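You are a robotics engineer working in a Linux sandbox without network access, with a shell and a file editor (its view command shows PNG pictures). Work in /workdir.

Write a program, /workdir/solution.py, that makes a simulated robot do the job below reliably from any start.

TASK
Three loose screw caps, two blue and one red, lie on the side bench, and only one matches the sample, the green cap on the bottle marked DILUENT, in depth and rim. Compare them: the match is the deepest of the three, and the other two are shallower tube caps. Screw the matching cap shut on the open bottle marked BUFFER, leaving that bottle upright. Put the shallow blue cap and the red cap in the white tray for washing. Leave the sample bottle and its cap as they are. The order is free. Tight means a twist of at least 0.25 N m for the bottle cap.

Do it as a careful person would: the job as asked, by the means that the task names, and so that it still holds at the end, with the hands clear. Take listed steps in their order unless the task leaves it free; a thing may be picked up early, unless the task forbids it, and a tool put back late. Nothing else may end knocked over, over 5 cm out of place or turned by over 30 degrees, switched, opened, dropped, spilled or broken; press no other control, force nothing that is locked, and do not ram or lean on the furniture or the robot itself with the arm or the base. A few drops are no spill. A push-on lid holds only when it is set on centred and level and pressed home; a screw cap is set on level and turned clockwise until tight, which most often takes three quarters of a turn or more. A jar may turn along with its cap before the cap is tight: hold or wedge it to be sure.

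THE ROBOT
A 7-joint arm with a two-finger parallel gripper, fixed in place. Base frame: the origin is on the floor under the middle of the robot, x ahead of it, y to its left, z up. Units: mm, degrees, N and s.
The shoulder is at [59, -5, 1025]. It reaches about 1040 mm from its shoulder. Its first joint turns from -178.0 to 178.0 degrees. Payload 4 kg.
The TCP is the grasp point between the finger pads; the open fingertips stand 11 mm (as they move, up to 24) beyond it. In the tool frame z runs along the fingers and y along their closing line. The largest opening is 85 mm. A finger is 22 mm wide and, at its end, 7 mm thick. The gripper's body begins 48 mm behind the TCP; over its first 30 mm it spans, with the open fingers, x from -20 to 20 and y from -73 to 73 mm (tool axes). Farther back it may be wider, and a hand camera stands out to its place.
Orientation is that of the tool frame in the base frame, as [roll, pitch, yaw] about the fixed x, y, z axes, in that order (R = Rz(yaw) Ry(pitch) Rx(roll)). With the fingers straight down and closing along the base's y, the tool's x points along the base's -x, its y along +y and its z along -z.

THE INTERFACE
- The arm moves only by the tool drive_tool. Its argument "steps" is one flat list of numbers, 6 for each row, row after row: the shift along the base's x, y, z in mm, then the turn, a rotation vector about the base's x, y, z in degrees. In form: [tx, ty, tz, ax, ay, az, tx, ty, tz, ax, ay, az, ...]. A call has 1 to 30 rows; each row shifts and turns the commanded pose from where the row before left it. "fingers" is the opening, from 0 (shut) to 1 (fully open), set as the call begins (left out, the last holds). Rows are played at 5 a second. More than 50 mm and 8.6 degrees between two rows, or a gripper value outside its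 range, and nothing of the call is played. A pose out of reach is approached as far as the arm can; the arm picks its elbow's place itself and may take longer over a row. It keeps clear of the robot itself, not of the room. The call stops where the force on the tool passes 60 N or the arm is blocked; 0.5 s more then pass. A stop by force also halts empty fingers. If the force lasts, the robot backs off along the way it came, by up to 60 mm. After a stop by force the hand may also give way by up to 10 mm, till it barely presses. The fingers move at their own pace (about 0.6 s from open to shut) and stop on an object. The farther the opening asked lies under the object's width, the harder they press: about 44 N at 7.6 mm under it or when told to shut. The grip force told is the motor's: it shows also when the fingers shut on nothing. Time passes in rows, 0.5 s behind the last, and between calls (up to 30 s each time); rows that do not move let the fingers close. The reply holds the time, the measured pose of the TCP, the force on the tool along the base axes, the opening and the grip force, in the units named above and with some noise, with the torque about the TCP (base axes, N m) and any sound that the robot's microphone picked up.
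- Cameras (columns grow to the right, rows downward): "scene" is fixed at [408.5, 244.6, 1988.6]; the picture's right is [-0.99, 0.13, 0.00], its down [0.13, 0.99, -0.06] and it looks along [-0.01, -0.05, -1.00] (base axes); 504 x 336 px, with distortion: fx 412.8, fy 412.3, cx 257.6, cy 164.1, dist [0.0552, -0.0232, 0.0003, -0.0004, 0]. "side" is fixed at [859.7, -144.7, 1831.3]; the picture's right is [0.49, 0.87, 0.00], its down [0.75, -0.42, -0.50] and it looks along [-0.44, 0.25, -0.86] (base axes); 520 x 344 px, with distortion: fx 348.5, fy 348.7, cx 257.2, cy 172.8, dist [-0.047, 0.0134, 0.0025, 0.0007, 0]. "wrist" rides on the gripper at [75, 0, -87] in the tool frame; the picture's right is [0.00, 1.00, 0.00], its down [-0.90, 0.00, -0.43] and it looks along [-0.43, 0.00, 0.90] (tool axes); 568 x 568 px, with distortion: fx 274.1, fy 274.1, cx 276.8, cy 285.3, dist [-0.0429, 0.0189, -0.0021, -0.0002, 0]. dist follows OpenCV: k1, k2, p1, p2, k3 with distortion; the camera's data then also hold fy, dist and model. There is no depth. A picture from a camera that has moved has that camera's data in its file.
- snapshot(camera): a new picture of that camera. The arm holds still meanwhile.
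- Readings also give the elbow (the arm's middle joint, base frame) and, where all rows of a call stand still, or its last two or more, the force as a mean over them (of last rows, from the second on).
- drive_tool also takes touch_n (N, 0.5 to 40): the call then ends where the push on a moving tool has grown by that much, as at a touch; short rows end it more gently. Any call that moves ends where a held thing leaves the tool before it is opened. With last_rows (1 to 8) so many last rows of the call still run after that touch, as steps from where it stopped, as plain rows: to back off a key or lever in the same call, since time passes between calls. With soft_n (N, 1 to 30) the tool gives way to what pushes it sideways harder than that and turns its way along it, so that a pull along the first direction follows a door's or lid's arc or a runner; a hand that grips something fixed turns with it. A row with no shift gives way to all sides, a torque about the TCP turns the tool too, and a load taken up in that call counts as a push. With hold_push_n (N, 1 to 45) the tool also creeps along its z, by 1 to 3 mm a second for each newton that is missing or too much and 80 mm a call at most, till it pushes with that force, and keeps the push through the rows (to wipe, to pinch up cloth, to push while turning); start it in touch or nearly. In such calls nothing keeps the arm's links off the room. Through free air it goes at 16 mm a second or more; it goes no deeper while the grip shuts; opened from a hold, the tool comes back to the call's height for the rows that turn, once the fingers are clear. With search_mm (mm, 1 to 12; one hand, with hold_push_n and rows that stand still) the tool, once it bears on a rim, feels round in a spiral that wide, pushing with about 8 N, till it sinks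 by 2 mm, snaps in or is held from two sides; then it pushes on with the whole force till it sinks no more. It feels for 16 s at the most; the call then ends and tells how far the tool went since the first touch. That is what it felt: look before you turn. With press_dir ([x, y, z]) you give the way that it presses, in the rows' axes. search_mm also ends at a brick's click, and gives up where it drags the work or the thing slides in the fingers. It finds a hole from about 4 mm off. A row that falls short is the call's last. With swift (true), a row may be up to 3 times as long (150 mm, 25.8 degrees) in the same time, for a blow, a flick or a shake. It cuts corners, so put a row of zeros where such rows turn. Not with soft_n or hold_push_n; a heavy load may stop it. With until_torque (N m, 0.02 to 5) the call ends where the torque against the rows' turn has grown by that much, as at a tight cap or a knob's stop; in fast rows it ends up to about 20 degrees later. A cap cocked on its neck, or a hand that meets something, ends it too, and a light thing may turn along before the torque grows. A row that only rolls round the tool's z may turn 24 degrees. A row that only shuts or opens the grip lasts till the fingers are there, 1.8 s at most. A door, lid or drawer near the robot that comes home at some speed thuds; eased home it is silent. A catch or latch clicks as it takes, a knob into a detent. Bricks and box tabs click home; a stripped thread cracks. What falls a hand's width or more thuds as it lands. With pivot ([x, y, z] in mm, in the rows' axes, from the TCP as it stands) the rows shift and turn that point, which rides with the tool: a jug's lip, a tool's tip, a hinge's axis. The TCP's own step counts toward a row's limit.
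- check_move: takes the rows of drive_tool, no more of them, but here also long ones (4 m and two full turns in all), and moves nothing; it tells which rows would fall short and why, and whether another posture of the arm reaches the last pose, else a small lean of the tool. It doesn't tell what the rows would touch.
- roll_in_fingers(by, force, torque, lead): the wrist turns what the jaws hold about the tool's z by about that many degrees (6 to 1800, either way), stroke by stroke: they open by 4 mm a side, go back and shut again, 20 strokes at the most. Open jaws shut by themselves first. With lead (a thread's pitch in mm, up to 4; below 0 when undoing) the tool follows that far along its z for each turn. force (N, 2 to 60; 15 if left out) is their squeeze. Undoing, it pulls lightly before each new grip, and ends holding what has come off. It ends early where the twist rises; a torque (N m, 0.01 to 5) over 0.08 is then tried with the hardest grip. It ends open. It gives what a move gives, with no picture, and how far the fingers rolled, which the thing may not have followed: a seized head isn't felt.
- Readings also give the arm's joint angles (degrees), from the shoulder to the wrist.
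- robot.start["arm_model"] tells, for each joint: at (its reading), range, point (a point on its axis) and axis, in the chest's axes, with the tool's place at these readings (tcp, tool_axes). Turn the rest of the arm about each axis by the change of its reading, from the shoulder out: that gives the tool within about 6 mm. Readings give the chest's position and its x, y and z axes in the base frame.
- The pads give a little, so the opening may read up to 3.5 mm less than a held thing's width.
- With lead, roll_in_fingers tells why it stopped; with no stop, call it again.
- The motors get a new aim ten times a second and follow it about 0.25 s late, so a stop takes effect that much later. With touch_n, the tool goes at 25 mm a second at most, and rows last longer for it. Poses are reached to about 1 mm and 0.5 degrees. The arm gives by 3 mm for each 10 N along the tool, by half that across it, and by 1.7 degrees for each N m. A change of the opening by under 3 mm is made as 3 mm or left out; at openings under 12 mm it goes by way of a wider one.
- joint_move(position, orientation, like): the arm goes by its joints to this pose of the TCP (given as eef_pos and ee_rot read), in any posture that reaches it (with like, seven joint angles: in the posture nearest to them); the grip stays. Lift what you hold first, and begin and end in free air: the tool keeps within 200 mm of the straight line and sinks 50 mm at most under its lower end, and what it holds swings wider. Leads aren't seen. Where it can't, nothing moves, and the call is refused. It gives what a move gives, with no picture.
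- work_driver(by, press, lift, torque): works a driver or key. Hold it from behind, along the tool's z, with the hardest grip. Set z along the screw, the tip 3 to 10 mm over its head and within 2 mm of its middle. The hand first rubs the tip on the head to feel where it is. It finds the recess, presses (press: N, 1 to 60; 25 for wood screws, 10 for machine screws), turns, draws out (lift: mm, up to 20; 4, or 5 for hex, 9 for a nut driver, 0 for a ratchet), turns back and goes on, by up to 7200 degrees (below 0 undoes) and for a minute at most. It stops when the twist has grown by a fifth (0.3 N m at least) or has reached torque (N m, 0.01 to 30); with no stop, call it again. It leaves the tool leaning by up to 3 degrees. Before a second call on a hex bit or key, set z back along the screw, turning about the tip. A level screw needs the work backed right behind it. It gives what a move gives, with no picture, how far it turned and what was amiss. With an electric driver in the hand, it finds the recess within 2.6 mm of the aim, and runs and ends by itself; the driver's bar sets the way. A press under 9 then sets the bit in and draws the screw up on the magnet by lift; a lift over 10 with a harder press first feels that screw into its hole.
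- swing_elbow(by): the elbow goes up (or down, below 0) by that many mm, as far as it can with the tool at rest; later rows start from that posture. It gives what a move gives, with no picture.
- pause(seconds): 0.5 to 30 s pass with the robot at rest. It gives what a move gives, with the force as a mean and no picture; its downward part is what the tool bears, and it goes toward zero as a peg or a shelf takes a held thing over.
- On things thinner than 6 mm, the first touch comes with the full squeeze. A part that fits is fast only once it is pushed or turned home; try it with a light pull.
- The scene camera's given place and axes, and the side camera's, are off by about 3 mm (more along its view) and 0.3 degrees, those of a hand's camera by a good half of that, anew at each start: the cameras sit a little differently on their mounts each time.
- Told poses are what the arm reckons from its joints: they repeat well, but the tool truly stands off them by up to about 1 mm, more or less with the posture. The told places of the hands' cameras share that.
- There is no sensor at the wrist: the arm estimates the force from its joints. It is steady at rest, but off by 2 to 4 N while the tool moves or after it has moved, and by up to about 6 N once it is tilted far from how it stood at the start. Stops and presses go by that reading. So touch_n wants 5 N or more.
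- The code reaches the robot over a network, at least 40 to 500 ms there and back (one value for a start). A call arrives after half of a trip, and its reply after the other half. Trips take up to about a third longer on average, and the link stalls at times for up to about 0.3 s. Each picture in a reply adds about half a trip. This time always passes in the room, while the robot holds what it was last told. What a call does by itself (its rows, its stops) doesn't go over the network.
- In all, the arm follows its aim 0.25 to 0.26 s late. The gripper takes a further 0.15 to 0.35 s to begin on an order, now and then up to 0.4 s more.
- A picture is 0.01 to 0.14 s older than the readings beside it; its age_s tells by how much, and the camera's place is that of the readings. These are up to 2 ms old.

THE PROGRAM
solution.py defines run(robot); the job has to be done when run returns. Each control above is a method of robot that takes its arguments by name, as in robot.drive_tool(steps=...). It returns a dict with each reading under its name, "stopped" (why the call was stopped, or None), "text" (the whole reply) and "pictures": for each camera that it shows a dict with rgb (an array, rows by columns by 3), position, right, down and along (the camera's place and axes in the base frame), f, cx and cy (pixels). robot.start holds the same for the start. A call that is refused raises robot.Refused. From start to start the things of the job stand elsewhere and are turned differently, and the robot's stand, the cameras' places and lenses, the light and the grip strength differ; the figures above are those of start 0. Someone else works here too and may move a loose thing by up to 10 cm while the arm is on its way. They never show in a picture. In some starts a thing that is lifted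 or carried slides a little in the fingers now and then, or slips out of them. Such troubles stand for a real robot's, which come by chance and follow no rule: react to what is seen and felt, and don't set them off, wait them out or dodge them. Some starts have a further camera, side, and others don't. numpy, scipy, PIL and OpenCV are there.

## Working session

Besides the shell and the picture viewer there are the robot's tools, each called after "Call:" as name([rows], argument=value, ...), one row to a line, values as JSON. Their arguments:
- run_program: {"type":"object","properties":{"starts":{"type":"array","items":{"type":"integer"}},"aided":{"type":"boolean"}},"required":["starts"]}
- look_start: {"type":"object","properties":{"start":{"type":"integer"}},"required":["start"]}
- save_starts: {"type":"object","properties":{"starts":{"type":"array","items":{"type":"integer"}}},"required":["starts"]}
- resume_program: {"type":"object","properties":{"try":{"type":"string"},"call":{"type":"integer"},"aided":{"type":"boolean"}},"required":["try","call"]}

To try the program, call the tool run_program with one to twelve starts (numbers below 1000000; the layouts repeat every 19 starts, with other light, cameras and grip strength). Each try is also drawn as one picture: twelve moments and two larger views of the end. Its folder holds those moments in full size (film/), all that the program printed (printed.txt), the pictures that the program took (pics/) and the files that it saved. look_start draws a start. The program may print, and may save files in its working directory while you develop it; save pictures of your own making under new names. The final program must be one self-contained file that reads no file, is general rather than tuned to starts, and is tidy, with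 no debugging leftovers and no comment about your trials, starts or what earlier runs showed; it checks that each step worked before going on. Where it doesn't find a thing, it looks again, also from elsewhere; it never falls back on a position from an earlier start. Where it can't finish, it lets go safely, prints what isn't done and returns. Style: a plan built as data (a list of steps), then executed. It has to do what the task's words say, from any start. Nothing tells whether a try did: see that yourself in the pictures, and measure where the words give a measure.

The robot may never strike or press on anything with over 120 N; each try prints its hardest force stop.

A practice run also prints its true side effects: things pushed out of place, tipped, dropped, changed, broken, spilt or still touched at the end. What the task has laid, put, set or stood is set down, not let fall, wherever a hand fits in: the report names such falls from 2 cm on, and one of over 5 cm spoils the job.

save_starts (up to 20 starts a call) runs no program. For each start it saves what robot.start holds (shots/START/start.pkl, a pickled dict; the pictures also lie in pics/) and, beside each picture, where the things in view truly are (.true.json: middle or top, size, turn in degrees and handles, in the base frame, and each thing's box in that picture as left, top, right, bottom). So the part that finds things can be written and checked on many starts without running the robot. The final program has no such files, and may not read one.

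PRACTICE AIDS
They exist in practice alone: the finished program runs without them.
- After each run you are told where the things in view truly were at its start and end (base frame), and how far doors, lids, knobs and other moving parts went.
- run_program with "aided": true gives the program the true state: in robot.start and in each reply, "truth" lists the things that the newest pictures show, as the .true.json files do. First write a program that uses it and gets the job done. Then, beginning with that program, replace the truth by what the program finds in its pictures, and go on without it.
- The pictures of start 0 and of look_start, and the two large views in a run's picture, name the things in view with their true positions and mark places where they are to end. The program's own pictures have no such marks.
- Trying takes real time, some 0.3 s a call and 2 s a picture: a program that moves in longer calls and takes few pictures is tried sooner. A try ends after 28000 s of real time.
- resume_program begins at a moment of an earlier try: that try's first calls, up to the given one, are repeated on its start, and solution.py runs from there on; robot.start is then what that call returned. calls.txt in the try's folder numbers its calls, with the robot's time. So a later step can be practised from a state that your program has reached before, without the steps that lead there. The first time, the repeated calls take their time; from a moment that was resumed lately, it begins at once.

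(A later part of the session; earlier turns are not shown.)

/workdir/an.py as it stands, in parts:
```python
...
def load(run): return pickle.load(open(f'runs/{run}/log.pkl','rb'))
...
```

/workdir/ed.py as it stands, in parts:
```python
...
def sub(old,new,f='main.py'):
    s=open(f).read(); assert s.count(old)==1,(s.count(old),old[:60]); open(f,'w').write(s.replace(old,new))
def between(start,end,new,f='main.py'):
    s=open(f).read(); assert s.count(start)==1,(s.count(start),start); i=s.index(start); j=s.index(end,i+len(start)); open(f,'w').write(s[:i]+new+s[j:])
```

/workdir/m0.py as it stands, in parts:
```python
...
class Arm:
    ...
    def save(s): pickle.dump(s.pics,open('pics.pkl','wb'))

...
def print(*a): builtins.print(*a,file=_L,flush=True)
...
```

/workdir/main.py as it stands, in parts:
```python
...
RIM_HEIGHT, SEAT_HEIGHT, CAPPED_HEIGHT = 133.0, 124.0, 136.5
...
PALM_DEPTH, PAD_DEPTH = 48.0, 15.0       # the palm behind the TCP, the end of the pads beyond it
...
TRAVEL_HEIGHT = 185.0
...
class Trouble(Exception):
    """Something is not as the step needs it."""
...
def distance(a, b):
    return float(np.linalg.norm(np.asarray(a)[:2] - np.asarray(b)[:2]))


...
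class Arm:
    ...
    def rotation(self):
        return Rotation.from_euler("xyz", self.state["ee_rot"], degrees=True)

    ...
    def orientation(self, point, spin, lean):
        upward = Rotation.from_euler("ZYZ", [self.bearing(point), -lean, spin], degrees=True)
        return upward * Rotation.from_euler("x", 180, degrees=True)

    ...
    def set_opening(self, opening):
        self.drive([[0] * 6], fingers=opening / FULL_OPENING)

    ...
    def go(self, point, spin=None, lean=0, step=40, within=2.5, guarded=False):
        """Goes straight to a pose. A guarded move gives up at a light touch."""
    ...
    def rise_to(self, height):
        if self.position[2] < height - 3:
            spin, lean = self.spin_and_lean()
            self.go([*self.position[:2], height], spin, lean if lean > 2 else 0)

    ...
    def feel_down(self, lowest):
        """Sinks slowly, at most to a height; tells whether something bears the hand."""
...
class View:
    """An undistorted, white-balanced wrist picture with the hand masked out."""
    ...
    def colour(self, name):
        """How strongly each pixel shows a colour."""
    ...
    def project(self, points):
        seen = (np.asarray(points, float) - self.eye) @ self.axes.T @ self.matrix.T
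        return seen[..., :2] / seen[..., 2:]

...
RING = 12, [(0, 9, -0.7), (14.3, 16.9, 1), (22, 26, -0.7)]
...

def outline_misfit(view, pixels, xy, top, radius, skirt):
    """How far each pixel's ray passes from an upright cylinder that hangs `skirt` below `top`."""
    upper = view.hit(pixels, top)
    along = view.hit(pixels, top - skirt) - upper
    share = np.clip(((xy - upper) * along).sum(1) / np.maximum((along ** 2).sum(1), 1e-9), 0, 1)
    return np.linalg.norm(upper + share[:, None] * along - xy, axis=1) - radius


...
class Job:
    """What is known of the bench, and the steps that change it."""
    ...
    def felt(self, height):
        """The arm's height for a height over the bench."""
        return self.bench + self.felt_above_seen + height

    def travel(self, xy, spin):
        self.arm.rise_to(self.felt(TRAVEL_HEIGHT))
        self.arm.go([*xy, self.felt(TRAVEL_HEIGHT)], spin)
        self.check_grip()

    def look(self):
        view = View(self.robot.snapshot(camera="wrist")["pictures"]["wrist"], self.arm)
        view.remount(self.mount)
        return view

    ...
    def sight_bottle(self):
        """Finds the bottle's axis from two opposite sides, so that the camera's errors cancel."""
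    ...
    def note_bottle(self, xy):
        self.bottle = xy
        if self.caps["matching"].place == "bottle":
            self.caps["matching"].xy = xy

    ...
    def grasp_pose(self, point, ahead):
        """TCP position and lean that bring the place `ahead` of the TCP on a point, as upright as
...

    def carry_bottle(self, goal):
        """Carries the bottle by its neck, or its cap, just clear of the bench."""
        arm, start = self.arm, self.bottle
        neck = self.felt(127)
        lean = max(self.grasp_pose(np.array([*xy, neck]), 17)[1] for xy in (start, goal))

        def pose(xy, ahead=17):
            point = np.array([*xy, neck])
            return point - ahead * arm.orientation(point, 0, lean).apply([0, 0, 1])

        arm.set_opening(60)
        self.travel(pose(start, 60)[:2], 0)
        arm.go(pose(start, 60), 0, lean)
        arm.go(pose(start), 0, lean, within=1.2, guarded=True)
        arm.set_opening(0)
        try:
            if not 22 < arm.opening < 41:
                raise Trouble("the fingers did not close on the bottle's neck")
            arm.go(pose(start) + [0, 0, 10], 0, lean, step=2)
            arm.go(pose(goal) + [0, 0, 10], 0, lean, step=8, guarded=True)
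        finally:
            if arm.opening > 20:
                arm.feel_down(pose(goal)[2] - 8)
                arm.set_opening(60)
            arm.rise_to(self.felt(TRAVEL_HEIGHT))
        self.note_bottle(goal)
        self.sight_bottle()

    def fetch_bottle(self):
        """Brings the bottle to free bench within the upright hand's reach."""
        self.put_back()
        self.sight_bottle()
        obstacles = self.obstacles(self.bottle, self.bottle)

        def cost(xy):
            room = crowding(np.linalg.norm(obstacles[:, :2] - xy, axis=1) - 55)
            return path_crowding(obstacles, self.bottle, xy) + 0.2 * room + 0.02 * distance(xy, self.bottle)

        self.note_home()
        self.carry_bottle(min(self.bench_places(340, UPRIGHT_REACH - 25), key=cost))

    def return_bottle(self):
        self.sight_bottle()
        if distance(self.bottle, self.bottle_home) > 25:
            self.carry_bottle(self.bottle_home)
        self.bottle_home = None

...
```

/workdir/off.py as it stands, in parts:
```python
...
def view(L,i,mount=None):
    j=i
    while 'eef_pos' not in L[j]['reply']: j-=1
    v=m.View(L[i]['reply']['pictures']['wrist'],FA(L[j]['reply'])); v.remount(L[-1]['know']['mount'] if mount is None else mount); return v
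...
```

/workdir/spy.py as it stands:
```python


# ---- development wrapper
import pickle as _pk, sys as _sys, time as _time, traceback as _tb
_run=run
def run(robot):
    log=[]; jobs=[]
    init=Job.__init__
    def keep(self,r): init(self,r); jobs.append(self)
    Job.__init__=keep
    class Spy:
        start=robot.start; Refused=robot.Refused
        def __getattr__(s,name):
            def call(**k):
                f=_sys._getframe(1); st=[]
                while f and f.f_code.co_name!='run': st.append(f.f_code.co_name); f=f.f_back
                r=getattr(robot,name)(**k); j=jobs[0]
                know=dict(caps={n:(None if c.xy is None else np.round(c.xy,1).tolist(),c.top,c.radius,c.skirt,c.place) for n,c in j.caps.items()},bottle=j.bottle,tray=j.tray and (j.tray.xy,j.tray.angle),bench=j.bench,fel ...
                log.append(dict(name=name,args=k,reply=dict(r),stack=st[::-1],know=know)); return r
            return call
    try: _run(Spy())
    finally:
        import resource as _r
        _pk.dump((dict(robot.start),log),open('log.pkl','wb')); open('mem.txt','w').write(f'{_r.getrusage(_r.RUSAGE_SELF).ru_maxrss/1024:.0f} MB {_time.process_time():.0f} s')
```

View /workdir/v/s888123.png

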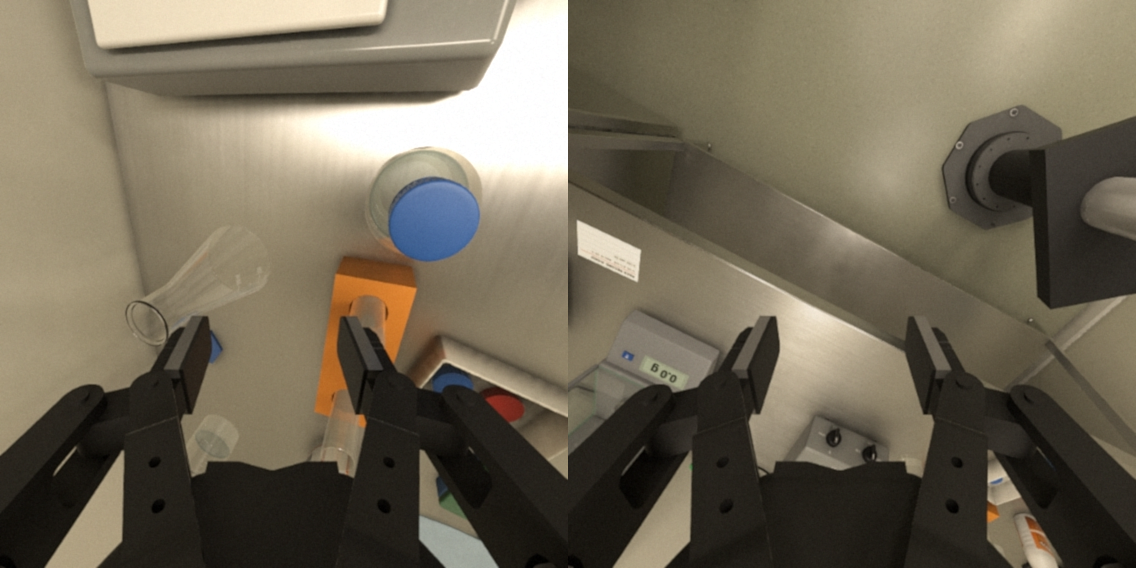

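```bash
cd /workdir && cat main.py spy.py > solution.py && cat an.py
```

```text
import pickle,sys,numpy as np,itertools
def load(run): return pickle.load(open(f'runs/{run}/log.pkl','rb'))
def things(r):
    t=r.get('truth') or []
    return t.get('things',t) if isinstance(t,dict) else t
def line(i,e):
    r=e['reply']; s='>'.join(x for x in e['stack'] if x not in('attempt','<lambda>','<genexpr>','look_over','call','drive'))[-52:]
    if e['name']=='snapshot':
        T=[t for t in things(r) if t['name'] in('buffer bottle','bottle cap')]
        b=[t for t in T if t['name']=='buffer bottle']; ex=''
        if b and len(T)>1:
            b=b[0]; c=min((t for t in T if t['name']=='bottle cap'),key=lambda t:np.linalg.norm(np.array(t['centre'])-b['centre']))
            ex=f"B{b['centre']} y{b['yaw']} t{b['tilt']} C{c['centre']} t{c['tilt']} rel {(c['yaw']-b['yaw'])%360}"
        return f'{i} {s} {ex}'
    return f"{i} {s} {r['eef_pos']} {r['ee_rot']} F{r['ft_force']} Mz{r['moment'][2]} w{r['grip_width']} {'STOP' if r['stopped'] else ''}"
if __name__=='__main__':
    st,L=load(sys.argv[1])
    if len(sys.argv)==2:
        for k,g in itertools.groupby(enumerate(L),key=lambda x:[s for s in x[1]['stack'] if s not in('attempt','<lambda>','<genexpr>','look_over')][0]):
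            g=list(g); print(k,g[0][0],g[-1][0],end='; ')
    else:
        for i in range(int(sys.argv[2]),min(len(L),int(sys.argv[3])+1)):
            if len(sys.argv)<5 or any(w in L[i]['stack'] for w in sys.argv[4:]): print(line(i,L[i]))
```

Call:
run_program(starts=[888123])

```text
start 888123: the program ran to its end; ended at 461 s after 265 calls; force stops 0; side effects: none; picture: runs/049_start888123/film.png
truly, at the start (base frame, mm): buffer bottle middle [591.0, 508.0, 966.0], turned -147.0 degrees; tall tube cap middle [665.0, 113.0, 906.0], turned -135.0 degrees; reagent reservoir middle [347.0, 527.0, 921.0], turned -150.0 degrees; tall tube cap middle [665.0, 226.0, 906.0], turned -135.0 degrees; diluent bottle middle [963.0, 246.0, 966.0], turned 16.0 degrees; bottle cap middle [551.0, 255.0, 908.0], turned -135.0 degrees; stirrer plate stir dial middle [685.0, 296.0, 950.0], turned to 0.0 degrees (shut 0.0, open 180.0); stirrer plate heat dial middle [621.0, 360.0, 950.0], turned to 270.0 degrees (shut 270.0, open 0.0)
truly, at the end (base frame, mm): buffer bottle middle [591.0, 509.0, 966.0], turned 127.0 degrees; tall tube cap middle [369.0, 537.0, 910.0], turned -124.0 degrees; reagent reservoir middle [347.0, 527.0, 921.0], turned -150.0 degrees; tall tube cap middle [328.0, 514.0, 910.0], turned -155.0 degrees; diluent bottle middle [963.0, 246.0, 966.0], turned 16.0 degrees
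truly, parts that move: stirrer plate stir dial turns from 0 (shut) to 180 (open) degrees: 0 at the start, 0 to 0 on the way, 0 at the end; stirrer plate heat dial turns from 270 (shut) to 0 (open) degrees: 270 at the start, 270 to 270 on the way, 270 at the end; bench cleaner bottle trigger turns from 0 (shut) to 20 (open) degrees: -0 at the start, -0 to -0 on the way, -0 at the end; lab balance tare button slides from 0 (shut) to 2 (open) mm: -0 at the start, -0 to -0 on the way, -0 at the end
The cap took a twist of about 0.35 N m.
Done.
```

```bash
cd /workdir && cat > solution.py <<'E'
def show(tag, r):
    print(tag, {k: r.get(k) for k in ("time_s","eef_pos","ee_rot","ft_force","grip_width","stopped")})
    t = r.get("truth") or []
    t = t.get("things", t) if isinstance(t, dict) else t
    for x in t:
        if x["name"] in ("buffer bottle",): print("   ", x["centre"], x.get("yaw"), x.get("tilt"))
def run(robot):
    show("start", robot.start)
    print(robot.start.get("text","")[:400])
    show("snap", robot.snapshot(camera="wrist"))
E
```

```text
(no output)
```

Call:
resume_program(try="048_start888123", call=206, aided=true)

```text
start 888123: the program ran to its end; ended at 391 s after 1 calls; force stops 0; side effects: buffer/cap is still touched; picture: runs/050_start888123/film.png
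truly, at the start (base frame, mm): buffer bottle middle [591.0, 508.0, 966.0], turned -147.0 degrees; tall tube cap middle [665.0, 113.0, 906.0], turned -135.0 degrees; reagent reservoir middle [347.0, 527.0, 921.0], turned -150.0 degrees; tall tube cap middle [665.0, 226.0, 906.0], turned -135.0 degrees; diluent bottle middle [963.0, 246.0, 966.0], turned 16.0 degrees; bottle cap middle [551.0, 255.0, 908.0], turned -135.0 degrees; stirrer plate stir dial middle [685.0, 296.0, 950.0], turned to 0.0 degrees (shut 0.0, open 180.0); stirrer plate heat dial middle [621.0, 360.0, 950.0], turned to 270.0 degrees (shut 270.0, open 0.0)
truly, at the end (base frame, mm): buffer bottle middle [575.0, 489.0, 970.0], turned 126.0 degrees; tall tube cap middle [369.0, 538.0, 910.0], turned -124.0 degrees; reagent reservoir middle [347.0, 527.0, 921.0], turned -150.0 degrees; tall tube cap middle [328.0, 513.0, 910.0], turned -146.0 degrees; diluent bottle middle [963.0, 246.0, 966.0], turned 16.0 degrees; bottle cap middle [591.0, 506.0, 1027.0], turned 38.0 degrees; tall tube middle [498.0, 548.0, 959.0], turned -135.0 degrees; stirrer plate heat dial middle [621.0, 360.0, 950.0], turned to 270.0 degrees (shut 270.0, open 0.0); conical flask middle [608.0, 651.0, 972.0], turned -45.0 degrees; tall tube stand middle [460.0, 587.0, 925.0], turned -135.0 degrees; stirrer plate middle [753.0, 428.0, 950.0], turned -45.0 degrees; tall tube middle [421.0, 626.0, 959.0], turned -135.0 degrees; stirrer plate stir dial middle [685.0, 296.0, 950.0], turned to 0.0 degrees (shut 0.0, open 180.0); measuring cylinder middle [551.0, 792.0, 1025.0], turned -45.0 degrees; stirrer plate cord middle [940.0, 491.0, 922.0]; bench cleaner bottle middle [304.0, 757.0, 1012.0], turned -65.0 degrees
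truly, parts that move: stirrer plate stir dial turns from 0 (shut) to 180 (open) degrees: 0 at the start, 0 to 0 on the way, 0 at the end; stirrer plate heat dial turns from 270 (shut) to 0 (open) degrees: 270 at the start, 270 to 270 on the way, 270 at the end; lab balance tare button slides from 0 (shut) to 2 (open) mm: -0 at the start, -0 to -0 on the way, -0 at the end
start {'time_s': 390.7, 'eef_pos': [587.5, 503.1, 1054.0], 'ee_rot': [-179.7, -18.0, 43.4], 'ft_force': [-1.6, 1.8, 1.7], 'grip_width': 34.6, 'stopped': None}
    [575.0, 489.0, 970.0] 126.0 22
time_s: 390.7
eef_pos: [587.5, 503.1, 1054.0]
ee_rot: [-179.7, -18.0, 43.4]
ft_force: [-1.6, 1.8, 1.7]
moment: [-0.54, -0.09, 0.05]
grip_width: 34.6
gripper_force: 22.6
joint angles: [48.5, 50.5, 20.6, 30.1, -17.9, 83.0, 5.2]
elbow: [280.0, 240.1, 1291.1]
joints allow a turn about the tool's z of: [190.0, -180.0]
chest position: [-0.1, -0.1, 1024.7]
chest axes: [[1.0, 0.0, 0.0], [0.0, 1.0, 0.0], [
snap {'time_s': None, 'eef_pos': None, 'ee_rot': None, 'ft_force': None, 'grip_width': None, 'stopped': None}
    [575.0, 489.0, 970.0] 126.0 22
```

Call:
resume_program(try="048_start888123", call=205, aided=true)

```text
start 888123: the program ran to its end; ended at 384 s after 1 calls; force stops 0; side effects: buffer/cap is still touched; picture: runs/051_start888123/film.png
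truly, at the start (base frame, mm): buffer bottle middle [591.0, 508.0, 966.0], turned -147.0 degrees; tall tube cap middle [665.0, 113.0, 906.0], turned -135.0 degrees; reagent reservoir middle [347.0, 527.0, 921.0], turned -150.0 degrees; tall tube cap middle [665.0, 226.0, 906.0], turned -135.0 degrees; diluent bottle middle [963.0, 246.0, 966.0], turned 16.0 degrees; bottle cap middle [551.0, 255.0, 908.0], turned -135.0 degrees; stirrer plate stir dial middle [685.0, 296.0, 950.0], turned to 0.0 degrees (shut 0.0, open 180.0); stirrer plate heat dial middle [621.0, 360.0, 950.0], turned to 270.0 degrees (shut 270.0, open 0.0)
truly, at the end (base frame, mm): buffer bottle middle [500.0, 392.0, 977.0], turned 125.0 degrees; tall tube cap middle [369.0, 538.0, 910.0], turned -124.0 degrees; reagent reservoir middle [347.0, 527.0, 921.0], turned -150.0 degrees; tall tube cap middle [328.0, 513.0, 910.0], turned -146.0 degrees; diluent bottle middle [963.0, 246.0, 966.0], turned 16.0 degrees; bottle cap middle [500.0, 392.0, 1039.0], turned 39.0 degrees; stirrer plate heat dial middle [621.0, 360.0, 950.0], turned to 270.0 degrees (shut 270.0, open 0.0); tall tube middle [498.0, 548.0, 959.0], turned -135.0 degrees; stirrer plate stir dial middle [685.0, 296.0, 950.0], turned to 0.0 degrees (shut 0.0, open 180.0); tall tube stand middle [460.0, 587.0, 925.0], turned -135.0 degrees; tall tube middle [421.0, 626.0, 959.0], turned -135.0 degrees; stirrer plate middle [753.0, 428.0, 950.0], turned -45.0 degrees; conical flask middle [608.0, 651.0, 972.0], turned -45.0 degrees; sponge middle [226.0, 580.0, 916.0]; measuring cylinder middle [551.0, 792.0, 1025.0], turned -45.0 degrees; bench cleaner bottle middle [304.0, 757.0, 1012.0], turned -65.0 degrees
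truly, parts that move: stirrer plate stir dial turns from 0 (shut) to 180 (open) degrees: 0 at the start, 0 to 0 on the way, 0 at the end; stirrer plate heat dial turns from 270 (shut) to 0 (open) degrees: 270 at the start, 270 to 270 on the way, 270 at the end; lab balance tare button slides from 0 (shut) to 2 (open) mm: -0 at the start, -0 to -0 on the way, -0 at the end
start {'time_s': 384.2, 'eef_pos': [495.1, 387.4, 1054.0], 'ee_rot': [180.0, -17.9, 42.0], 'ft_force': [-2.3, 0.4, -3.1], 'grip_width': 34.6, 'stopped': None}
    [500.0, 392.0, 977.0] 125.0 0
time_s: 384.2
eef_pos: [495.1, 387.4, 1054.0]
ee_rot: [180.0, -17.9, 42.0]
ft_force: [-2.3, 0.4, -3.1]
moment: [-0.13, -0.44, -0.13]
grip_width: 34.6
gripper_force: 22.6
joint angles: [55.0, 25.5, 21.7, 76.1, -12.3, 62.4, 9.4]
elbow: [170.0, 147.1, 1403.1]
joints allow a turn about the tool's z of: [210.0, -210.0]
chest position: [-0.1, -0.1, 1024.7]
chest axes: [[1.0, 0.0, 0.0], [0.0, 1.0, 0.0], 
snap {'time_s': None, 'eef_pos': None, 'ee_rot': None, 'ft_force': None, 'grip_width': None, 'stopped': None}
    [500.0, 392.0, 977.0] 125.0 0
```

```bash
cd /workdir && python an.py 049_start888123 0 400 carry_bottle
```

```text
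106 n>reach_bottle>fetch_bottle>carry_bottle>set_opening [625.1, 471.9, 1085.9] [160.0, -0.1, 129.6] F[-1.5, 0.5, -0.8] Mz0.05 w60.2 
107 _on>reach_bottle>fetch_bottle>carry_bottle>travel>go [578.9, 493.8, 1086.7] [-179.8, -16.0, 43.7] F[-1.5, -0.1, 0.2] Mz-0.13 w60.2 
108 screw_on>reach_bottle>fetch_bottle>carry_bottle>go [578.2, 494.3, 1083.7] [179.9, -18.0, 43.7] F[-1.6, 1.5, 0.3] Mz-0.13 w60.2 
109 screw_on>reach_bottle>fetch_bottle>carry_bottle>go [587.2, 503.7, 1043.6] [179.9, -18.0, 43.8] F[0.0, 1.2, -1.5] Mz0.01 w60.2 
110 n>reach_bottle>fetch_bottle>carry_bottle>set_opening [587.1, 503.9, 1044.2] [179.8, -18.1, 43.8] F[0.1, 0.6, -0.7] Mz0.03 w28.5 
111 screw_on>reach_bottle>fetch_bottle>carry_bottle>go [587.9, 503.4, 1053.8] [-179.7, -18.1, 43.6] F[-1.9, 1.1, -3.8] Mz-0.19 w28.5 
112 screw_on>reach_bottle>fetch_bottle>carry_bottle>go [490.3, 387.3, 1054.0] [179.9, -18.0, 42.4] F[-0.1, 2.7, -1.5] Mz-0.07 w28.5 
113 _on>reach_bottle>fetch_bottle>carry_bottle>feel_down [490.7, 387.6, 1044.2] [179.9, -18.0, 41.9] F[-1.3, 0.9, 0.3] Mz0.0 w28.5 STOP
114 _on>reach_bottle>fetch_bottle>carry_bottle>feel_down [490.8, 387.7, 1044.2] [179.9, -17.9, 41.9] F[-0.4, 0.1, 0.4] Mz0.03 w28.5 STOP
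115 n>reach_bottle>fetch_bottle>carry_bottle>set_opening [490.9, 387.7, 1044.1] [179.9, -17.9, 41.9] F[0.1, 0.1, 0.3] Mz0.03 w60.2 
116 on>reach_bottle>fetch_bottle>carry_bottle>rise_to>go [490.6, 387.6, 1085.2] [179.9, -17.9, 41.9] F[-0.4, 1.1, 0.6] Mz-0.08 w60.2 
117 e>carry_bottle>sight_bottle>look_from_side>travel>go [461.1, 428.2, 1085.4] [-179.7, -0.1, -42.9] F[-0.9, 0.1, 0.1] Mz0.0 w60.2 
118 bottle>carry_bottle>sight_bottle>look_from_side>look 
119 e>carry_bottle>sight_bottle>look_from_side>travel>go [528.5, 353.2, 1084.9] [180.0, 0.0, 127.1] F[-0.9, 1.5, -0.3] Mz-0.13 w60.2 
120 bottle>carry_bottle>sight_bottle>look_from_side>look 
205 return_bottle>carry_bottle>set_opening [526.5, 356.1, 1085.7] [-180.0, 0.3, 127.4] F[-0.7, 1.1, 1.2] Mz-0.01 w59.5 
206 return_bottle>carry_bottle>travel>go [482.5, 379.7, 1086.0] [-179.8, -0.1, 41.9] F[-1.2, 0.4, 1.6] Mz-0.06 w60.2 
207 return_bottle>carry_bottle>go [480.6, 379.0, 1083.2] [180.0, -18.0, 42.1] F[-0.5, 1.3, 0.5] Mz-0.01 w59.5 
208 return_bottle>carry_bottle>go [492.8, 387.7, 1043.7] [179.9, -18.0, 42.1] F[-0.9, 0.4, 1.2] Mz0.14 w60.2 
209 return_bottle>carry_bottle>go [490.9, 389.6, 1044.0] [179.9, -18.0, 42.1] F[-1.0, 0.1, 0.6] Mz0.08 w60.2 
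210 return_bottle>carry_bottle>go [491.3, 388.3, 1042.8] [180.0, -18.0, 42.1] F[-0.6, 0.5, 0.4] Mz0.06 w60.2 
211 return_bottle>carry_bottle>set_opening [491.3, 388.4, 1043.0] [179.9, -18.0, 41.8] F[-2.0, 0.5, 0.0] Mz0.02 w34.6 
212 return_bottle>carry_bottle>go [492.2, 388.0, 1053.0] [-180.0, -18.0, 41.8] F[-1.2, 1.2, -1.7] Mz-0.09 w34.6 
213 return_bottle>carry_bottle>go [587.6, 503.8, 1052.7] [-179.8, -17.9, 44.0] F[-0.9, 1.3, -1.3] Mz-0.01 w34.6 
214 return_bottle>carry_bottle>feel_down [587.5, 504.2, 1043.1] [-179.8, -18.2, 44.0] F[-0.5, 0.6, 0.1] Mz0.0 w34.6 STOP
215 return_bottle>carry_bottle>feel_down [587.1, 504.1, 1043.1] [-179.8, -18.2, 44.1] F[-0.8, 1.7, -0.4] Mz-0.06 w34.6 STOP
216 return_bottle>carry_bottle>set_opening [587.1, 504.1, 1043.0] [-179.8, -18.2, 44.1] F[-0.9, 1.4, -0.7] Mz-0.06 w60.5 
217 return_bottle>carry_bottle>rise_to>go [587.3, 503.6, 1084.9] [179.9, -18.6, 43.7] F[-1.0, 0.0, 1.2] Mz0.09 w60.5 
218 e>carry_bottle>sight_bottle>look_from_side>travel>go [557.6, 544.1, 1084.7] [-159.9, -0.3, -42.4] F[-0.3, 0.4, 0.1] Mz0.08 w60.5 
219 bottle>carry_bottle>sight_bottle>look_from_side>look 
220 e>carry_bottle>sight_bottle>look_from_side>travel>go [625.3, 471.5, 1085.2] [159.9, 0.1, 130.0] F[-1.9, 0.6, -0.3] Mz0.01 w60.5 
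221 bottle>carry_bottle>sight_bottle>look_from_side>look 
```

```bash
cd /workdir && cat > solution.py <<'E'
import pickle, numpy as np
def show(tag, r):
    t = r.get("truth") or []
    t = t.get("things", t) if isinstance(t, dict) else t
    print(tag, [(x["name"][:6], x["centre"], x.get("tilt")) for x in t if x["name"] in ("buffer bottle","bottle cap")])
def run(robot):
    log=[]
    def snap(r):
        s=robot.snapshot(camera="wrist"); show((r["time_s"], r["eef_pos"], r["ft_force"], r["grip_width"]), s); log.append((dict(r),dict(s)))
    snap(robot.start)
    snap(robot.drive_tool(steps=[0,0,2,0,0,0]*5))
    for i in range(10):
        snap(robot.drive_tool(steps=[4.6,5.8,0,0,0,0]*2, touch_n=8))
    pickle.dump(log,open("probe.pkl","wb"))
E
```

```text
(no output)
```

Call:
resume_program(try="048_start888123", call=204, aided=true)

```text
start 888123: the program ran to its end; ended at 398 s after 23 calls; force stops 0; side effects: buffer/cap is still touched; picture: runs/052_start888123/film.png
truly, at the start (base frame, mm): buffer bottle middle [591.0, 508.0, 966.0], turned -147.0 degrees; tall tube cap middle [665.0, 113.0, 906.0], turned -135.0 degrees; reagent reservoir middle [347.0, 527.0, 921.0], turned -150.0 degrees; tall tube cap middle [665.0, 226.0, 906.0], turned -135.0 degrees; diluent bottle middle [963.0, 246.0, 966.0], turned 16.0 degrees; bottle cap middle [551.0, 255.0, 908.0], turned -135.0 degrees; stirrer plate stir dial middle [685.0, 296.0, 950.0], turned to 0.0 degrees (shut 0.0, open 180.0); stirrer plate heat dial middle [621.0, 360.0, 950.0], turned to 270.0 degrees (shut 270.0, open 0.0)
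truly, at the end (base frame, mm): buffer bottle middle [588.0, 503.0, 967.0], turned 125.0 degrees; tall tube cap middle [369.0, 538.0, 910.0], turned -124.0 degrees; reagent reservoir middle [347.0, 527.0, 921.0], turned -150.0 degrees; tall tube cap middle [328.0, 513.0, 910.0], turned -146.0 degrees; diluent bottle middle [963.0, 246.0, 966.0], turned 16.0 degrees; bottle cap middle [588.0, 504.0, 1029.0], turned 39.0 degrees; tall tube middle [498.0, 548.0, 959.0], turned -135.0 degrees; stirrer plate heat dial middle [621.0, 360.0, 950.0], turned to 270.0 degrees (shut 270.0, open 0.0); conical flask middle [608.0, 651.0, 972.0], turned -45.0 degrees; tall tube stand middle [460.0, 587.0, 925.0], turned -135.0 degrees; stirrer plate middle [753.0, 428.0, 950.0], turned -45.0 degrees; tall tube middle [421.0, 626.0, 959.0], turned -135.0 degrees; stirrer plate stir dial middle [685.0, 296.0, 950.0], turned to 0.0 degrees (shut 0.0, open 180.0); measuring cylinder middle [551.0, 792.0, 1025.0], turned -45.0 degrees; bench cleaner bottle middle [304.0, 757.0, 1012.0], turned -65.0 degrees; stirrer plate cord middle [940.0, 491.0, 922.0]
truly, parts that move: stirrer plate stir dial turns from 0 (shut) to 180 (open) degrees: 0 at the start, 0 to 0 on the way, 0 at the end; stirrer plate heat dial turns from 270 (shut) to 0 (open) degrees: 270 at the start, 270 to 270 on the way, 270 at the end; lab balance tare button slides from 0 (shut) to 2 (open) mm: -0 at the start, -0 to -0 on the way, -0 at the end
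(382.4, [494.3, 386.3, 1043.4], [-2.5, 2.5, 1.2], 34.6) [('buffer', [499.0, 391.0, 967.0], 0), ('bottle', [499.0, 390.0, 1029.0], 0)]
(384.2, [494.3, 386.1, 1053.7], [-1.5, 0.7, -2.4], 34.6) [('buffer', [499.0, 390.0, 977.0], 0), ('bottle', [499.0, 390.0, 1039.0], 0)]
(385.5, [503.4, 397.9, 1053.5], [-2.6, 1.3, -1.9], 34.6) [('buffer', [508.0, 403.0, 977.0], 0), ('bottle', [509.0, 402.0, 1039.0], 0)]
(386.9, [512.7, 409.9, 1052.9], [-1.4, 0.3, -1.5], 34.6) [('buffer', [517.0, 414.0, 976.0], 0), ('bottle', [517.0, 414.0, 1038.0], 0)]
(388.2, [521.7, 421.4, 1053.3], [0.3, 1.3, -1.4], 34.6) [('buffer', [526.0, 426.0, 977.0], 0), ('bottle', [527.0, 425.0, 1039.0], 0)]
(389.5, [531.2, 433.3, 1053.4], [-1.8, 0.3, -1.4], 34.6) [('buffer', [536.0, 438.0, 977.0], 0), ('bottle', [536.0, 437.0, 1039.0], 0)]
(390.9, [540.4, 444.2, 1054.8], [-0.7, 1.6, -0.1], 34.6) [('buffer', [542.0, 445.0, 967.0], 0), ('bottle', [542.0, 446.0, 1029.0], 0)]
(392.2, [549.0, 456.7, 1054.5], [-2.2, 0.4, -0.6], 34.6) [('buffer', [551.0, 458.0, 967.0], 0), ('bottle', [551.0, 458.0, 1029.0], 0)]
(393.6, [558.4, 467.1, 1054.6], [-2.9, -0.5, -0.2], 34.6) [('buffer', [560.0, 469.0, 967.0], 0), ('bottle', [560.0, 469.0, 1029.0], 0)]
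(394.9, [567.9, 478.5, 1054.5], [-1.7, 1.0, 2.4], 34.6) [('buffer', [569.0, 480.0, 967.0], 0), ('bottle', [570.0, 480.0, 1029.0], 0)]
(396.2, [576.8, 490.3, 1054.8], [-2.2, -0.4, 2.7], 34.6) [('buffer', [578.0, 492.0, 967.0], 0), ('bottle', [579.0, 492.0, 1029.0], 0)]
(397.6, [586.0, 501.8, 1054.6], [-1.6, 0.4, 2.5], 34.6) [('buffer', [588.0, 503.0, 967.0], 0), ('bottle', [588.0, 504.0, 1029.0], 0)]
```

```bash
cd /workdir && python - <<'E'
import pickle,numpy as np
from PIL import Image
L=pickle.load(open('runs/052_start888123/probe.pkl','rb'))
ims=[L[i][1]['pictures']['wrist']['rgb'][150:480,130:430] for i in (0,1,5,6,7,11)]
Image.fromarray(np.vstack([np.hstack(ims[:3]),np.hstack(ims[3:])]).astype(np.uint8)).save('v/held_bottle.png')
E
```

```text
(no output)
```

View /workdir/v/held_bottle.png

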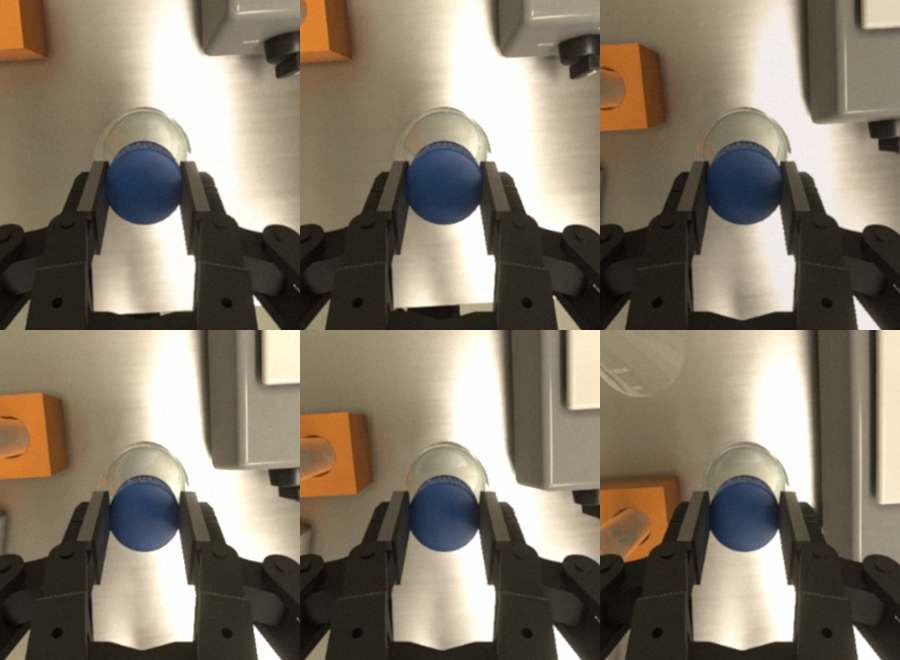

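Call:
resume_program(try="049_start888123", call=111, aided=true)

```text
start 888123: the program ran to its end; ended at 217 s after 23 calls; force stops 0; side effects: buffer is still touched; picture: runs/053_start888123/film.png
truly, at the start (base frame, mm): buffer bottle middle [591.0, 508.0, 966.0], turned -147.0 degrees; tall tube cap middle [665.0, 113.0, 906.0], turned -135.0 degrees; reagent reservoir middle [347.0, 527.0, 921.0], turned -150.0 degrees; tall tube cap middle [665.0, 226.0, 906.0], turned -135.0 degrees; diluent bottle middle [963.0, 246.0, 966.0], turned 16.0 degrees; bottle cap middle [551.0, 255.0, 908.0], turned -135.0 degrees; stirrer plate stir dial middle [685.0, 296.0, 950.0], turned to 0.0 degrees (shut 0.0, open 180.0); stirrer plate heat dial middle [621.0, 360.0, 950.0], turned to 270.0 degrees (shut 270.0, open 0.0)
truly, at the end (base frame, mm): buffer bottle middle [617.0, 542.0, 973.0], turned -148.0 degrees; tall tube cap middle [369.0, 537.0, 910.0], turned -124.0 degrees; reagent reservoir middle [347.0, 527.0, 921.0], turned -150.0 degrees; tall tube cap middle [328.0, 514.0, 910.0], turned -155.0 degrees; diluent bottle middle [963.0, 246.0, 966.0], turned 16.0 degrees; tall tube middle [498.0, 548.0, 959.0], turned -135.0 degrees; conical flask middle [608.0, 651.0, 972.0], turned -45.0 degrees; tall tube stand middle [460.0, 587.0, 925.0], turned -135.0 degrees; stirrer plate heat dial middle [621.0, 360.0, 950.0], turned to 270.0 degrees (shut 270.0, open 0.0); stirrer plate middle [753.0, 428.0, 950.0], turned -45.0 degrees; tall tube middle [421.0, 626.0, 959.0], turned -135.0 degrees; measuring cylinder middle [551.0, 792.0, 1025.0], turned -45.0 degrees; stirrer plate stir dial middle [685.0, 296.0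, 950.0], turned to 0.0 degrees (shut 0.0, open 180.0); bottle cap middle [551.0, 255.0, 908.0], turned -135.0 degrees; stirrer plate cord middle [940.0, 491.0, 922.0]; bench cleaner bottle middle [304.0, 757.0, 1012.0], turned -65.0 degrees
truly, parts that move: stirrer plate stir dial turns from 0 (shut) to 180 (open) degrees: 0 at the start, 0 to 0 on the way, 0 at the end; stirrer plate heat dial turns from 270 (shut) to 0 (open) degrees: 270 at the start, 270 to 270 on the way, 270 at the end; lab balance tare button slides from 0 (shut) to 2 (open) mm: -0 at the start, -0 to -0 on the way, -0 at the end
(204.2, [587.1, 504.2, 1044.2], [0.1, 0.6, -0.7], 28.5) [('buffer', [591.0, 508.0, 966.0], 0), ('bottle', [551.0, 255.0, 908.0], 0)]
(206.0, [587.3, 504.2, 1054.3], [-1.7, 0.9, -4.0], 28.5) [('buffer', [591.0, 508.0, 976.0], 0), ('bottle', [551.0, 255.0, 908.0], 0)]
(207.4, [597.0, 515.0, 1054.3], [-2.5, 1.7, -3.0], 28.5) [('buffer', [601.0, 519.0, 976.0], 0), ('bottle', [551.0, 255.0, 908.0], 0)]
(208.8, [605.5, 526.5, 1053.1], [-0.6, 1.4, 0.0], 28.5) [('buffer', [610.0, 531.0, 975.0], 1), ('bottle', [551.0, 255.0, 908.0], 0)]
(209.8, [605.5, 526.5, 1053.4], [-0.6, 1.5, 0.0], 28.5) [('buffer', [609.0, 531.0, 976.0], 1), ('bottle', [551.0, 255.0, 908.0], 0)]
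(210.7, [606.2, 527.6, 1052.3], [-0.2, 2.4, -0.2], 28.5) [('buffer', [610.0, 532.0, 975.0], 1), ('bottle', [551.0, 255.0, 908.0], 0)]
(211.8, [606.8, 529.2, 1052.6], [-0.4, 0.5, -2.8], 28.5) [('buffer', [611.0, 534.0, 975.0], 1), ('bottle', [551.0, 255.0, 908.0], 0)]
(213.0, [607.4, 530.6, 1052.6], [-1.0, 2.3, -1.8], 28.5) [('buffer', [612.0, 535.0, 974.0], 1), ('bottle', [551.0, 255.0, 908.0], 0)]
(213.9, [609.1, 531.6, 1051.3], [-1.3, 0.8, -1.2], 28.5) [('buffer', [614.0, 537.0, 974.0], 1), ('bottle', [551.0, 255.0, 908.0], 0)]
(214.9, [610.0, 533.0, 1050.9], [-1.4, 1.1, -3.1], 28.5) [('buffer', [615.0, 539.0, 974.0], 2), ('bottle', [551.0, 255.0, 908.0], 0)]
(216.1, [610.2, 534.8, 1050.7], [-2.5, 1.3, -1.8], 28.5) [('buffer', [616.0, 540.0, 973.0], 2), ('bottle', [551.0, 255.0, 908.0], 0)]
(217.0, [611.2, 536.2, 1050.6], [-1.1, -0.4, -1.5], 28.5) [('buffer', [617.0, 542.0, 973.0], 2), ('bottle', [551.0, 255.0, 908.0], 0)]
```

```bash
cd /workdir && python - <<'E'
import pickle,numpy as np,cv2
from PIL import Image
L=pickle.load(open('runs/053_start888123/probe.pkl','rb'))
ims=[cv2.resize(L[i][1]['pictures']['wrist']['rgb'][240:400,195:355],None,fx=2.5,fy=2.5,interpolation=cv2.INTER_CUBIC) for i in (0,3,11)]
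Image.fromarray(np.hstack(ims).astype(np.uint8)).save('v/held_bottle2.png')
E
```

```text
(no output)
```

View /workdir/v/held_bottle2.png

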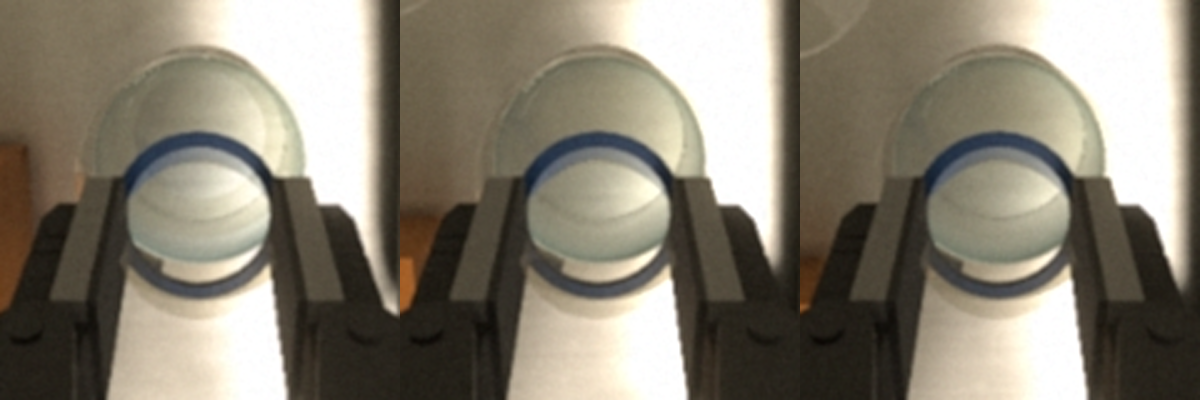

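```bash
cd /workdir && cat ed.py && python - <<'E'
src=open('main.py').read()
old=src[src.index('    def carry_bottle(self, goal):'):src.index('    def fetch_bottle(self):')]
new='''    def carry_toward(self, goal):
        """Carries the bottle by its neck, or its cap, just clear of the bench. If it slides in the
        fingers it is set down at once, for its foot would drag and tilt it."""
        arm, start = self.arm, self.bottle
        neck = self.felt(127)
        lean = max(self.grasp_pose(np.array([*xy, neck]), 17)[1] for xy in (start, goal))

        def pose(xy, ahead=17):
            point = np.array([*xy, neck])
            return point - ahead * arm.orientation(point, 0, lean).apply([0, 0, 1])

        arm.set_opening(60)
        self.travel(pose(start, 60)[:2], 0)
        arm.go(pose(start, 60), 0, lean)
        arm.go(pose(start), 0, lean, within=1.2, guarded=True)
        arm.set_opening(0)
        try:
            if not 22 < arm.opening < 41:
                raise Trouble("the fingers did not close on the bottle's neck")
            gripped = blue_span(self.look())
            arm.go(pose(start) + [0, 0, 10], 0, lean, step=2)
            for xy in np.linspace(start, goal, int(distance(start, goal) / 18) + 2)[1:]:
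                arm.go(pose(xy) + [0, 0, 10], 0, lean, step=6, guarded=True)
                self.note_bottle(xy)
                if not np.abs(blue_span(self.look()) - gripped).sum() < 1.2:
                    break
        finally:
            if arm.opening > 20:
                arm.feel_down(pose(goal)[2] - 8)
                arm.set_opening(60)
            arm.rise_to(self.felt(TRAVEL_HEIGHT))

    def carry_bottle(self, goal):
        for _ in range(12):
            self.carry_toward(goal)
            self.sight_bottle()
            if distance(self.bottle, goal) < 12:
                return
        raise Trouble("the bottle did not get to its place")

'''
src=src.replace(old,new)
src=src.replace('''def outline_misfit(view''','''def blue_span(view):
    """Where the blue of a held bottle's collar or cap begins and ends along the gap between the
    fingers; NaN if it doesn't show."""
    aheads = np.arange(-32, 32, 0.1)
    points = view.position + [view.rotation.apply([[x, y, PAD_DEPTH] for x in aheads]) for y in range(-3, 4)]
    blue = cv2.remap(view.colour("blue"), view.project(points).astype(np.float32), None, cv2.INTER_LINEAR).mean(0)
    shown = aheads[blue > RING[0]]
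    return shown[[0, -1]] if len(shown) else np.full(2, np.nan)


def outline_misfit(view''',1)
open('main.py','w').write(src)
E
cat > t60.py <<'E'
import pickle,sys,numpy as np,cv2,main
from scipy.spatial.transform import Rotation
class A:
    def __init__(s,r): s.position=np.array(r['eef_pos']); s.rotation=Rotation.from_euler('xyz',r['ee_rot'],degrees=True); s.opening=r['grip_width']
for run in sys.argv[1:]:
    L=pickle.load(open(f'runs/{run}/probe.pkl','rb'))
    ref=None
    for r,s in L:
        v=main.View(s['pictures']['wrist'],A(r)); sp=main.blue_span(v)
        if ref is None: ref=sp
        col=v.colour('blue')[270:400,272:282].mean(1)
        print(run,np.round(sp,1),round(np.abs(sp-ref).sum(),1),'peaks',round(col[:45].max()),round(col[70:].max()))
E
python t60.py 052_start888123 053_start888123
```

```text
import re
def sub(old,new,f='main.py'):
    s=open(f).read(); assert s.count(old)==1,(s.count(old),old[:60]); open(f,'w').write(s.replace(old,new))
def between(start,end,new,f='main.py'):
    s=open(f).read(); assert s.count(start)==1,(s.count(start),start); i=s.index(start); j=s.index(end,i+len(start)); open(f,'w').write(s[:i]+new+s[j:])
052_start888123 [-23.8  22.5] 0.0 peaks 72 66
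052_start888123 [-23.2  23. ] 1.1 peaks 73 68
052_start888123 [-23.2  23.2] 1.3 peaks 72 67
052_start888123 [-24.3  22.4] 0.6 peaks 69 66
052_start888123 [-23.7  22.7] 0.3 peaks 68 66
052_start888123 [-23.3  22.6] 0.6 peaks 59 57
052_start888123 [-21.8  20.6] 3.9 peaks 68 67
052_start888123 [-22.4  20. ] 3.9 peaks 65 65
052_start888123 [-21.4  20.8] 4.1 peaks 61 62
052_start888123 [-22.   20.3] 4.0 peaks 62 62
052_start888123 [-21.6  20.6] 4.1 peaks 64 64
052_start888123 [-21.5  20.8] 4.0 peaks 61 62
053_start888123 [-13.2  22.2] 0.0 peaks 54 28
053_start888123 [-13.3  21.9] 0.4 peaks 54 27
053_start888123 [-12.7  22. ] 0.7 peaks 47 23
053_start888123 [-13.  22.] 0.4 peaks 51 25
053_start888123 [-13.1  21.9] 0.4 peaks 54 26
053_start888123 [-13.1  21.8] 0.5 peaks 46 22
053_start888123 [-12.5  22.4] 0.9 peaks 46 22
053_start888123 [-12.2  22.4] 1.2 peaks 49 24
053_start888123 [-12.7  22.4] 0.7 peaks 53 26
053_start888123 [-13.  22.] 0.4 peaks 45 22
053_start888123 [-12.8  22.2] 0.4 peaks 52 26
053_start888123 [-12.5  22.4] 0.9 peaks 52 24
```

```bash
cd /workdir && python - <<'E'
from ed import *
between('def blue_span(view):','def outline_misfit(view','''def blue_span(view):
    """The first and the last row of the blue that a held bottle shows between the fingers, or NaN."""
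    column, row = view.project(view.position + view.rotation.apply([0, 0, PAD_DEPTH])).astype(int)
    strip = view.colour("blue")[:, column - 8:column + 9].mean(1)
    rows = row + np.arange(-70, 60, 0.1)
    rows = rows[np.interp(rows, range(len(strip)), strip) > RING[0]]
    return rows[[0, -1]] if len(rows) else np.full(2, np.nan)


''')
E
python t60.py 052_start888123 053_start888123
```

```text
052_start888123 [291.3 374.9] 0.0 peaks 72 66
052_start888123 [291.3 374.8] 0.1 peaks 73 68
052_start888123 [291.3 374.9] 0.0 peaks 72 67
052_start888123 [291.3 374.9] 0.0 peaks 69 66
052_start888123 [291.3 375.1] 0.2 peaks 68 66
052_start888123 [291.6 374.6] 0.6 peaks 59 57
052_start888123 [295.6 372.1] 7.1 peaks 68 67
052_start888123 [295.9 372.1] 7.4 peaks 65 65
052_start888123 [296.1 372.2] 7.5 peaks 61 62
052_start888123 [296.2 372.2] 7.6 peaks 62 62
052_start888123 [296.1 372. ] 7.7 peaks 64 64
052_start888123 [296.  372.2] 7.4 peaks 61 62
053_start888123 [292.1 358. ] 0.0 peaks 54 28
053_start888123 [292.4 357.9] 0.4 peaks 54 27
053_start888123 [292.7 357.5] 1.1 peaks 47 23
053_start888123 [292.5 357.8] 0.6 peaks 51 25
053_start888123 [292.5 357.8] 0.6 peaks 54 26
053_start888123 [292.6 357.6] 0.9 peaks 46 22
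053_start888123 [292.6 357.5] 1.0 peaks 46 22
053_start888123 [292.6 357.6] 0.9 peaks 49 24
053_start888123 [292.6 357.7] 0.8 peaks 53 26
053_start888123 [292.6 357.6] 0.9 peaks 45 22
053_start888123 [292.5 357.7] 0.7 peaks 52 26
053_start888123 [292.5 357.7] 0.7 peaks 52 24
```

```bash
cd /workdir && python - <<'E'
from ed import *
sub('.sum() < 1.2:','.sum() < 2.5:')
import an
st,L=an.load('049_start888123'); k=L[204]['know']; print(k)
h=f'''

def run(robot):
    import pickle
    st=pickle.loads(open("/workdir/start888123.pkl","rb").read()) if False else None
    class R:
        Refused=robot.Refused
        def __getattr__(s,name):
            def call(**k):
                r=getattr(robot,name)(**k)
                if name=="snapshot":
                    t=r.get("truth") or []; t=t.get("things",t) if isinstance(t,dict) else t
                    print("   ",job.arm.state["time_s"],np.round(job.arm.position),job.arm.opening,[(x["centre"],x["tilt"]) for x in t if x["name"]=="buffer bottle"])
                return r
            return call
    r=R(); r.start=dict(robot.drive_tool(steps=[0]*6)); r.start["arm_model"]={st["arm_model"]!r}
    r.start["pictures"]={{"scene":{{"position":[400,250,1988],"along":[0,0,-1]}}}}
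    job=Job(r); job.bench={k["bench"]}; job.felt_above_seen={k["felt"]}; job.mount=np.array({list(map(float,k["mount"]))})
    c=job.caps["matching"]; c.place="bottle"; c.depth=16.; c.radius={k["caps"]["matching"][2]}; c.skirt={k["caps"]["matching"][3]}; c.top=job.bench+CAPPED_HEIGHT
    job.note_bottle(np.array([499.,390.5])); job.bottle_home=np.array([591.,508.])
    job.return_bottle()
'''
open('h1.py','w').write(h)
E
cat main.py h1.py > solution.py
```

```text
{'caps': {'red': ([328.0, 513.9], 916.8594483110386, np.float64(17.97691806415059), np.float64(5.742334382378216), 'tray'), 'shallow': ([369.2, 536.3], 916.8594483110386, np.float64(18.111905248156248), np.float64(3.482343338143622), 'tray'), 'matching': ([492.7, 393.3], 1037.3594483110387, np.float64(17.327036336937496), np.float64(3.047317561881265), 'bottle')}, 'bottle': array([492.68225267, 393.34721273]), 'tray': (array([347.97009026, 524.91022017]), 30.0), 'bench': 900.8594483110386, 'felt': np.float64(-0.6094483110385909), 'mount': array([ 0.72108392,  0.97028815, -1.19813428, -0.13270857, -0.19683495,
       -0.1285182 ]), 'grip': np.float64(25.850000000000023)}
```

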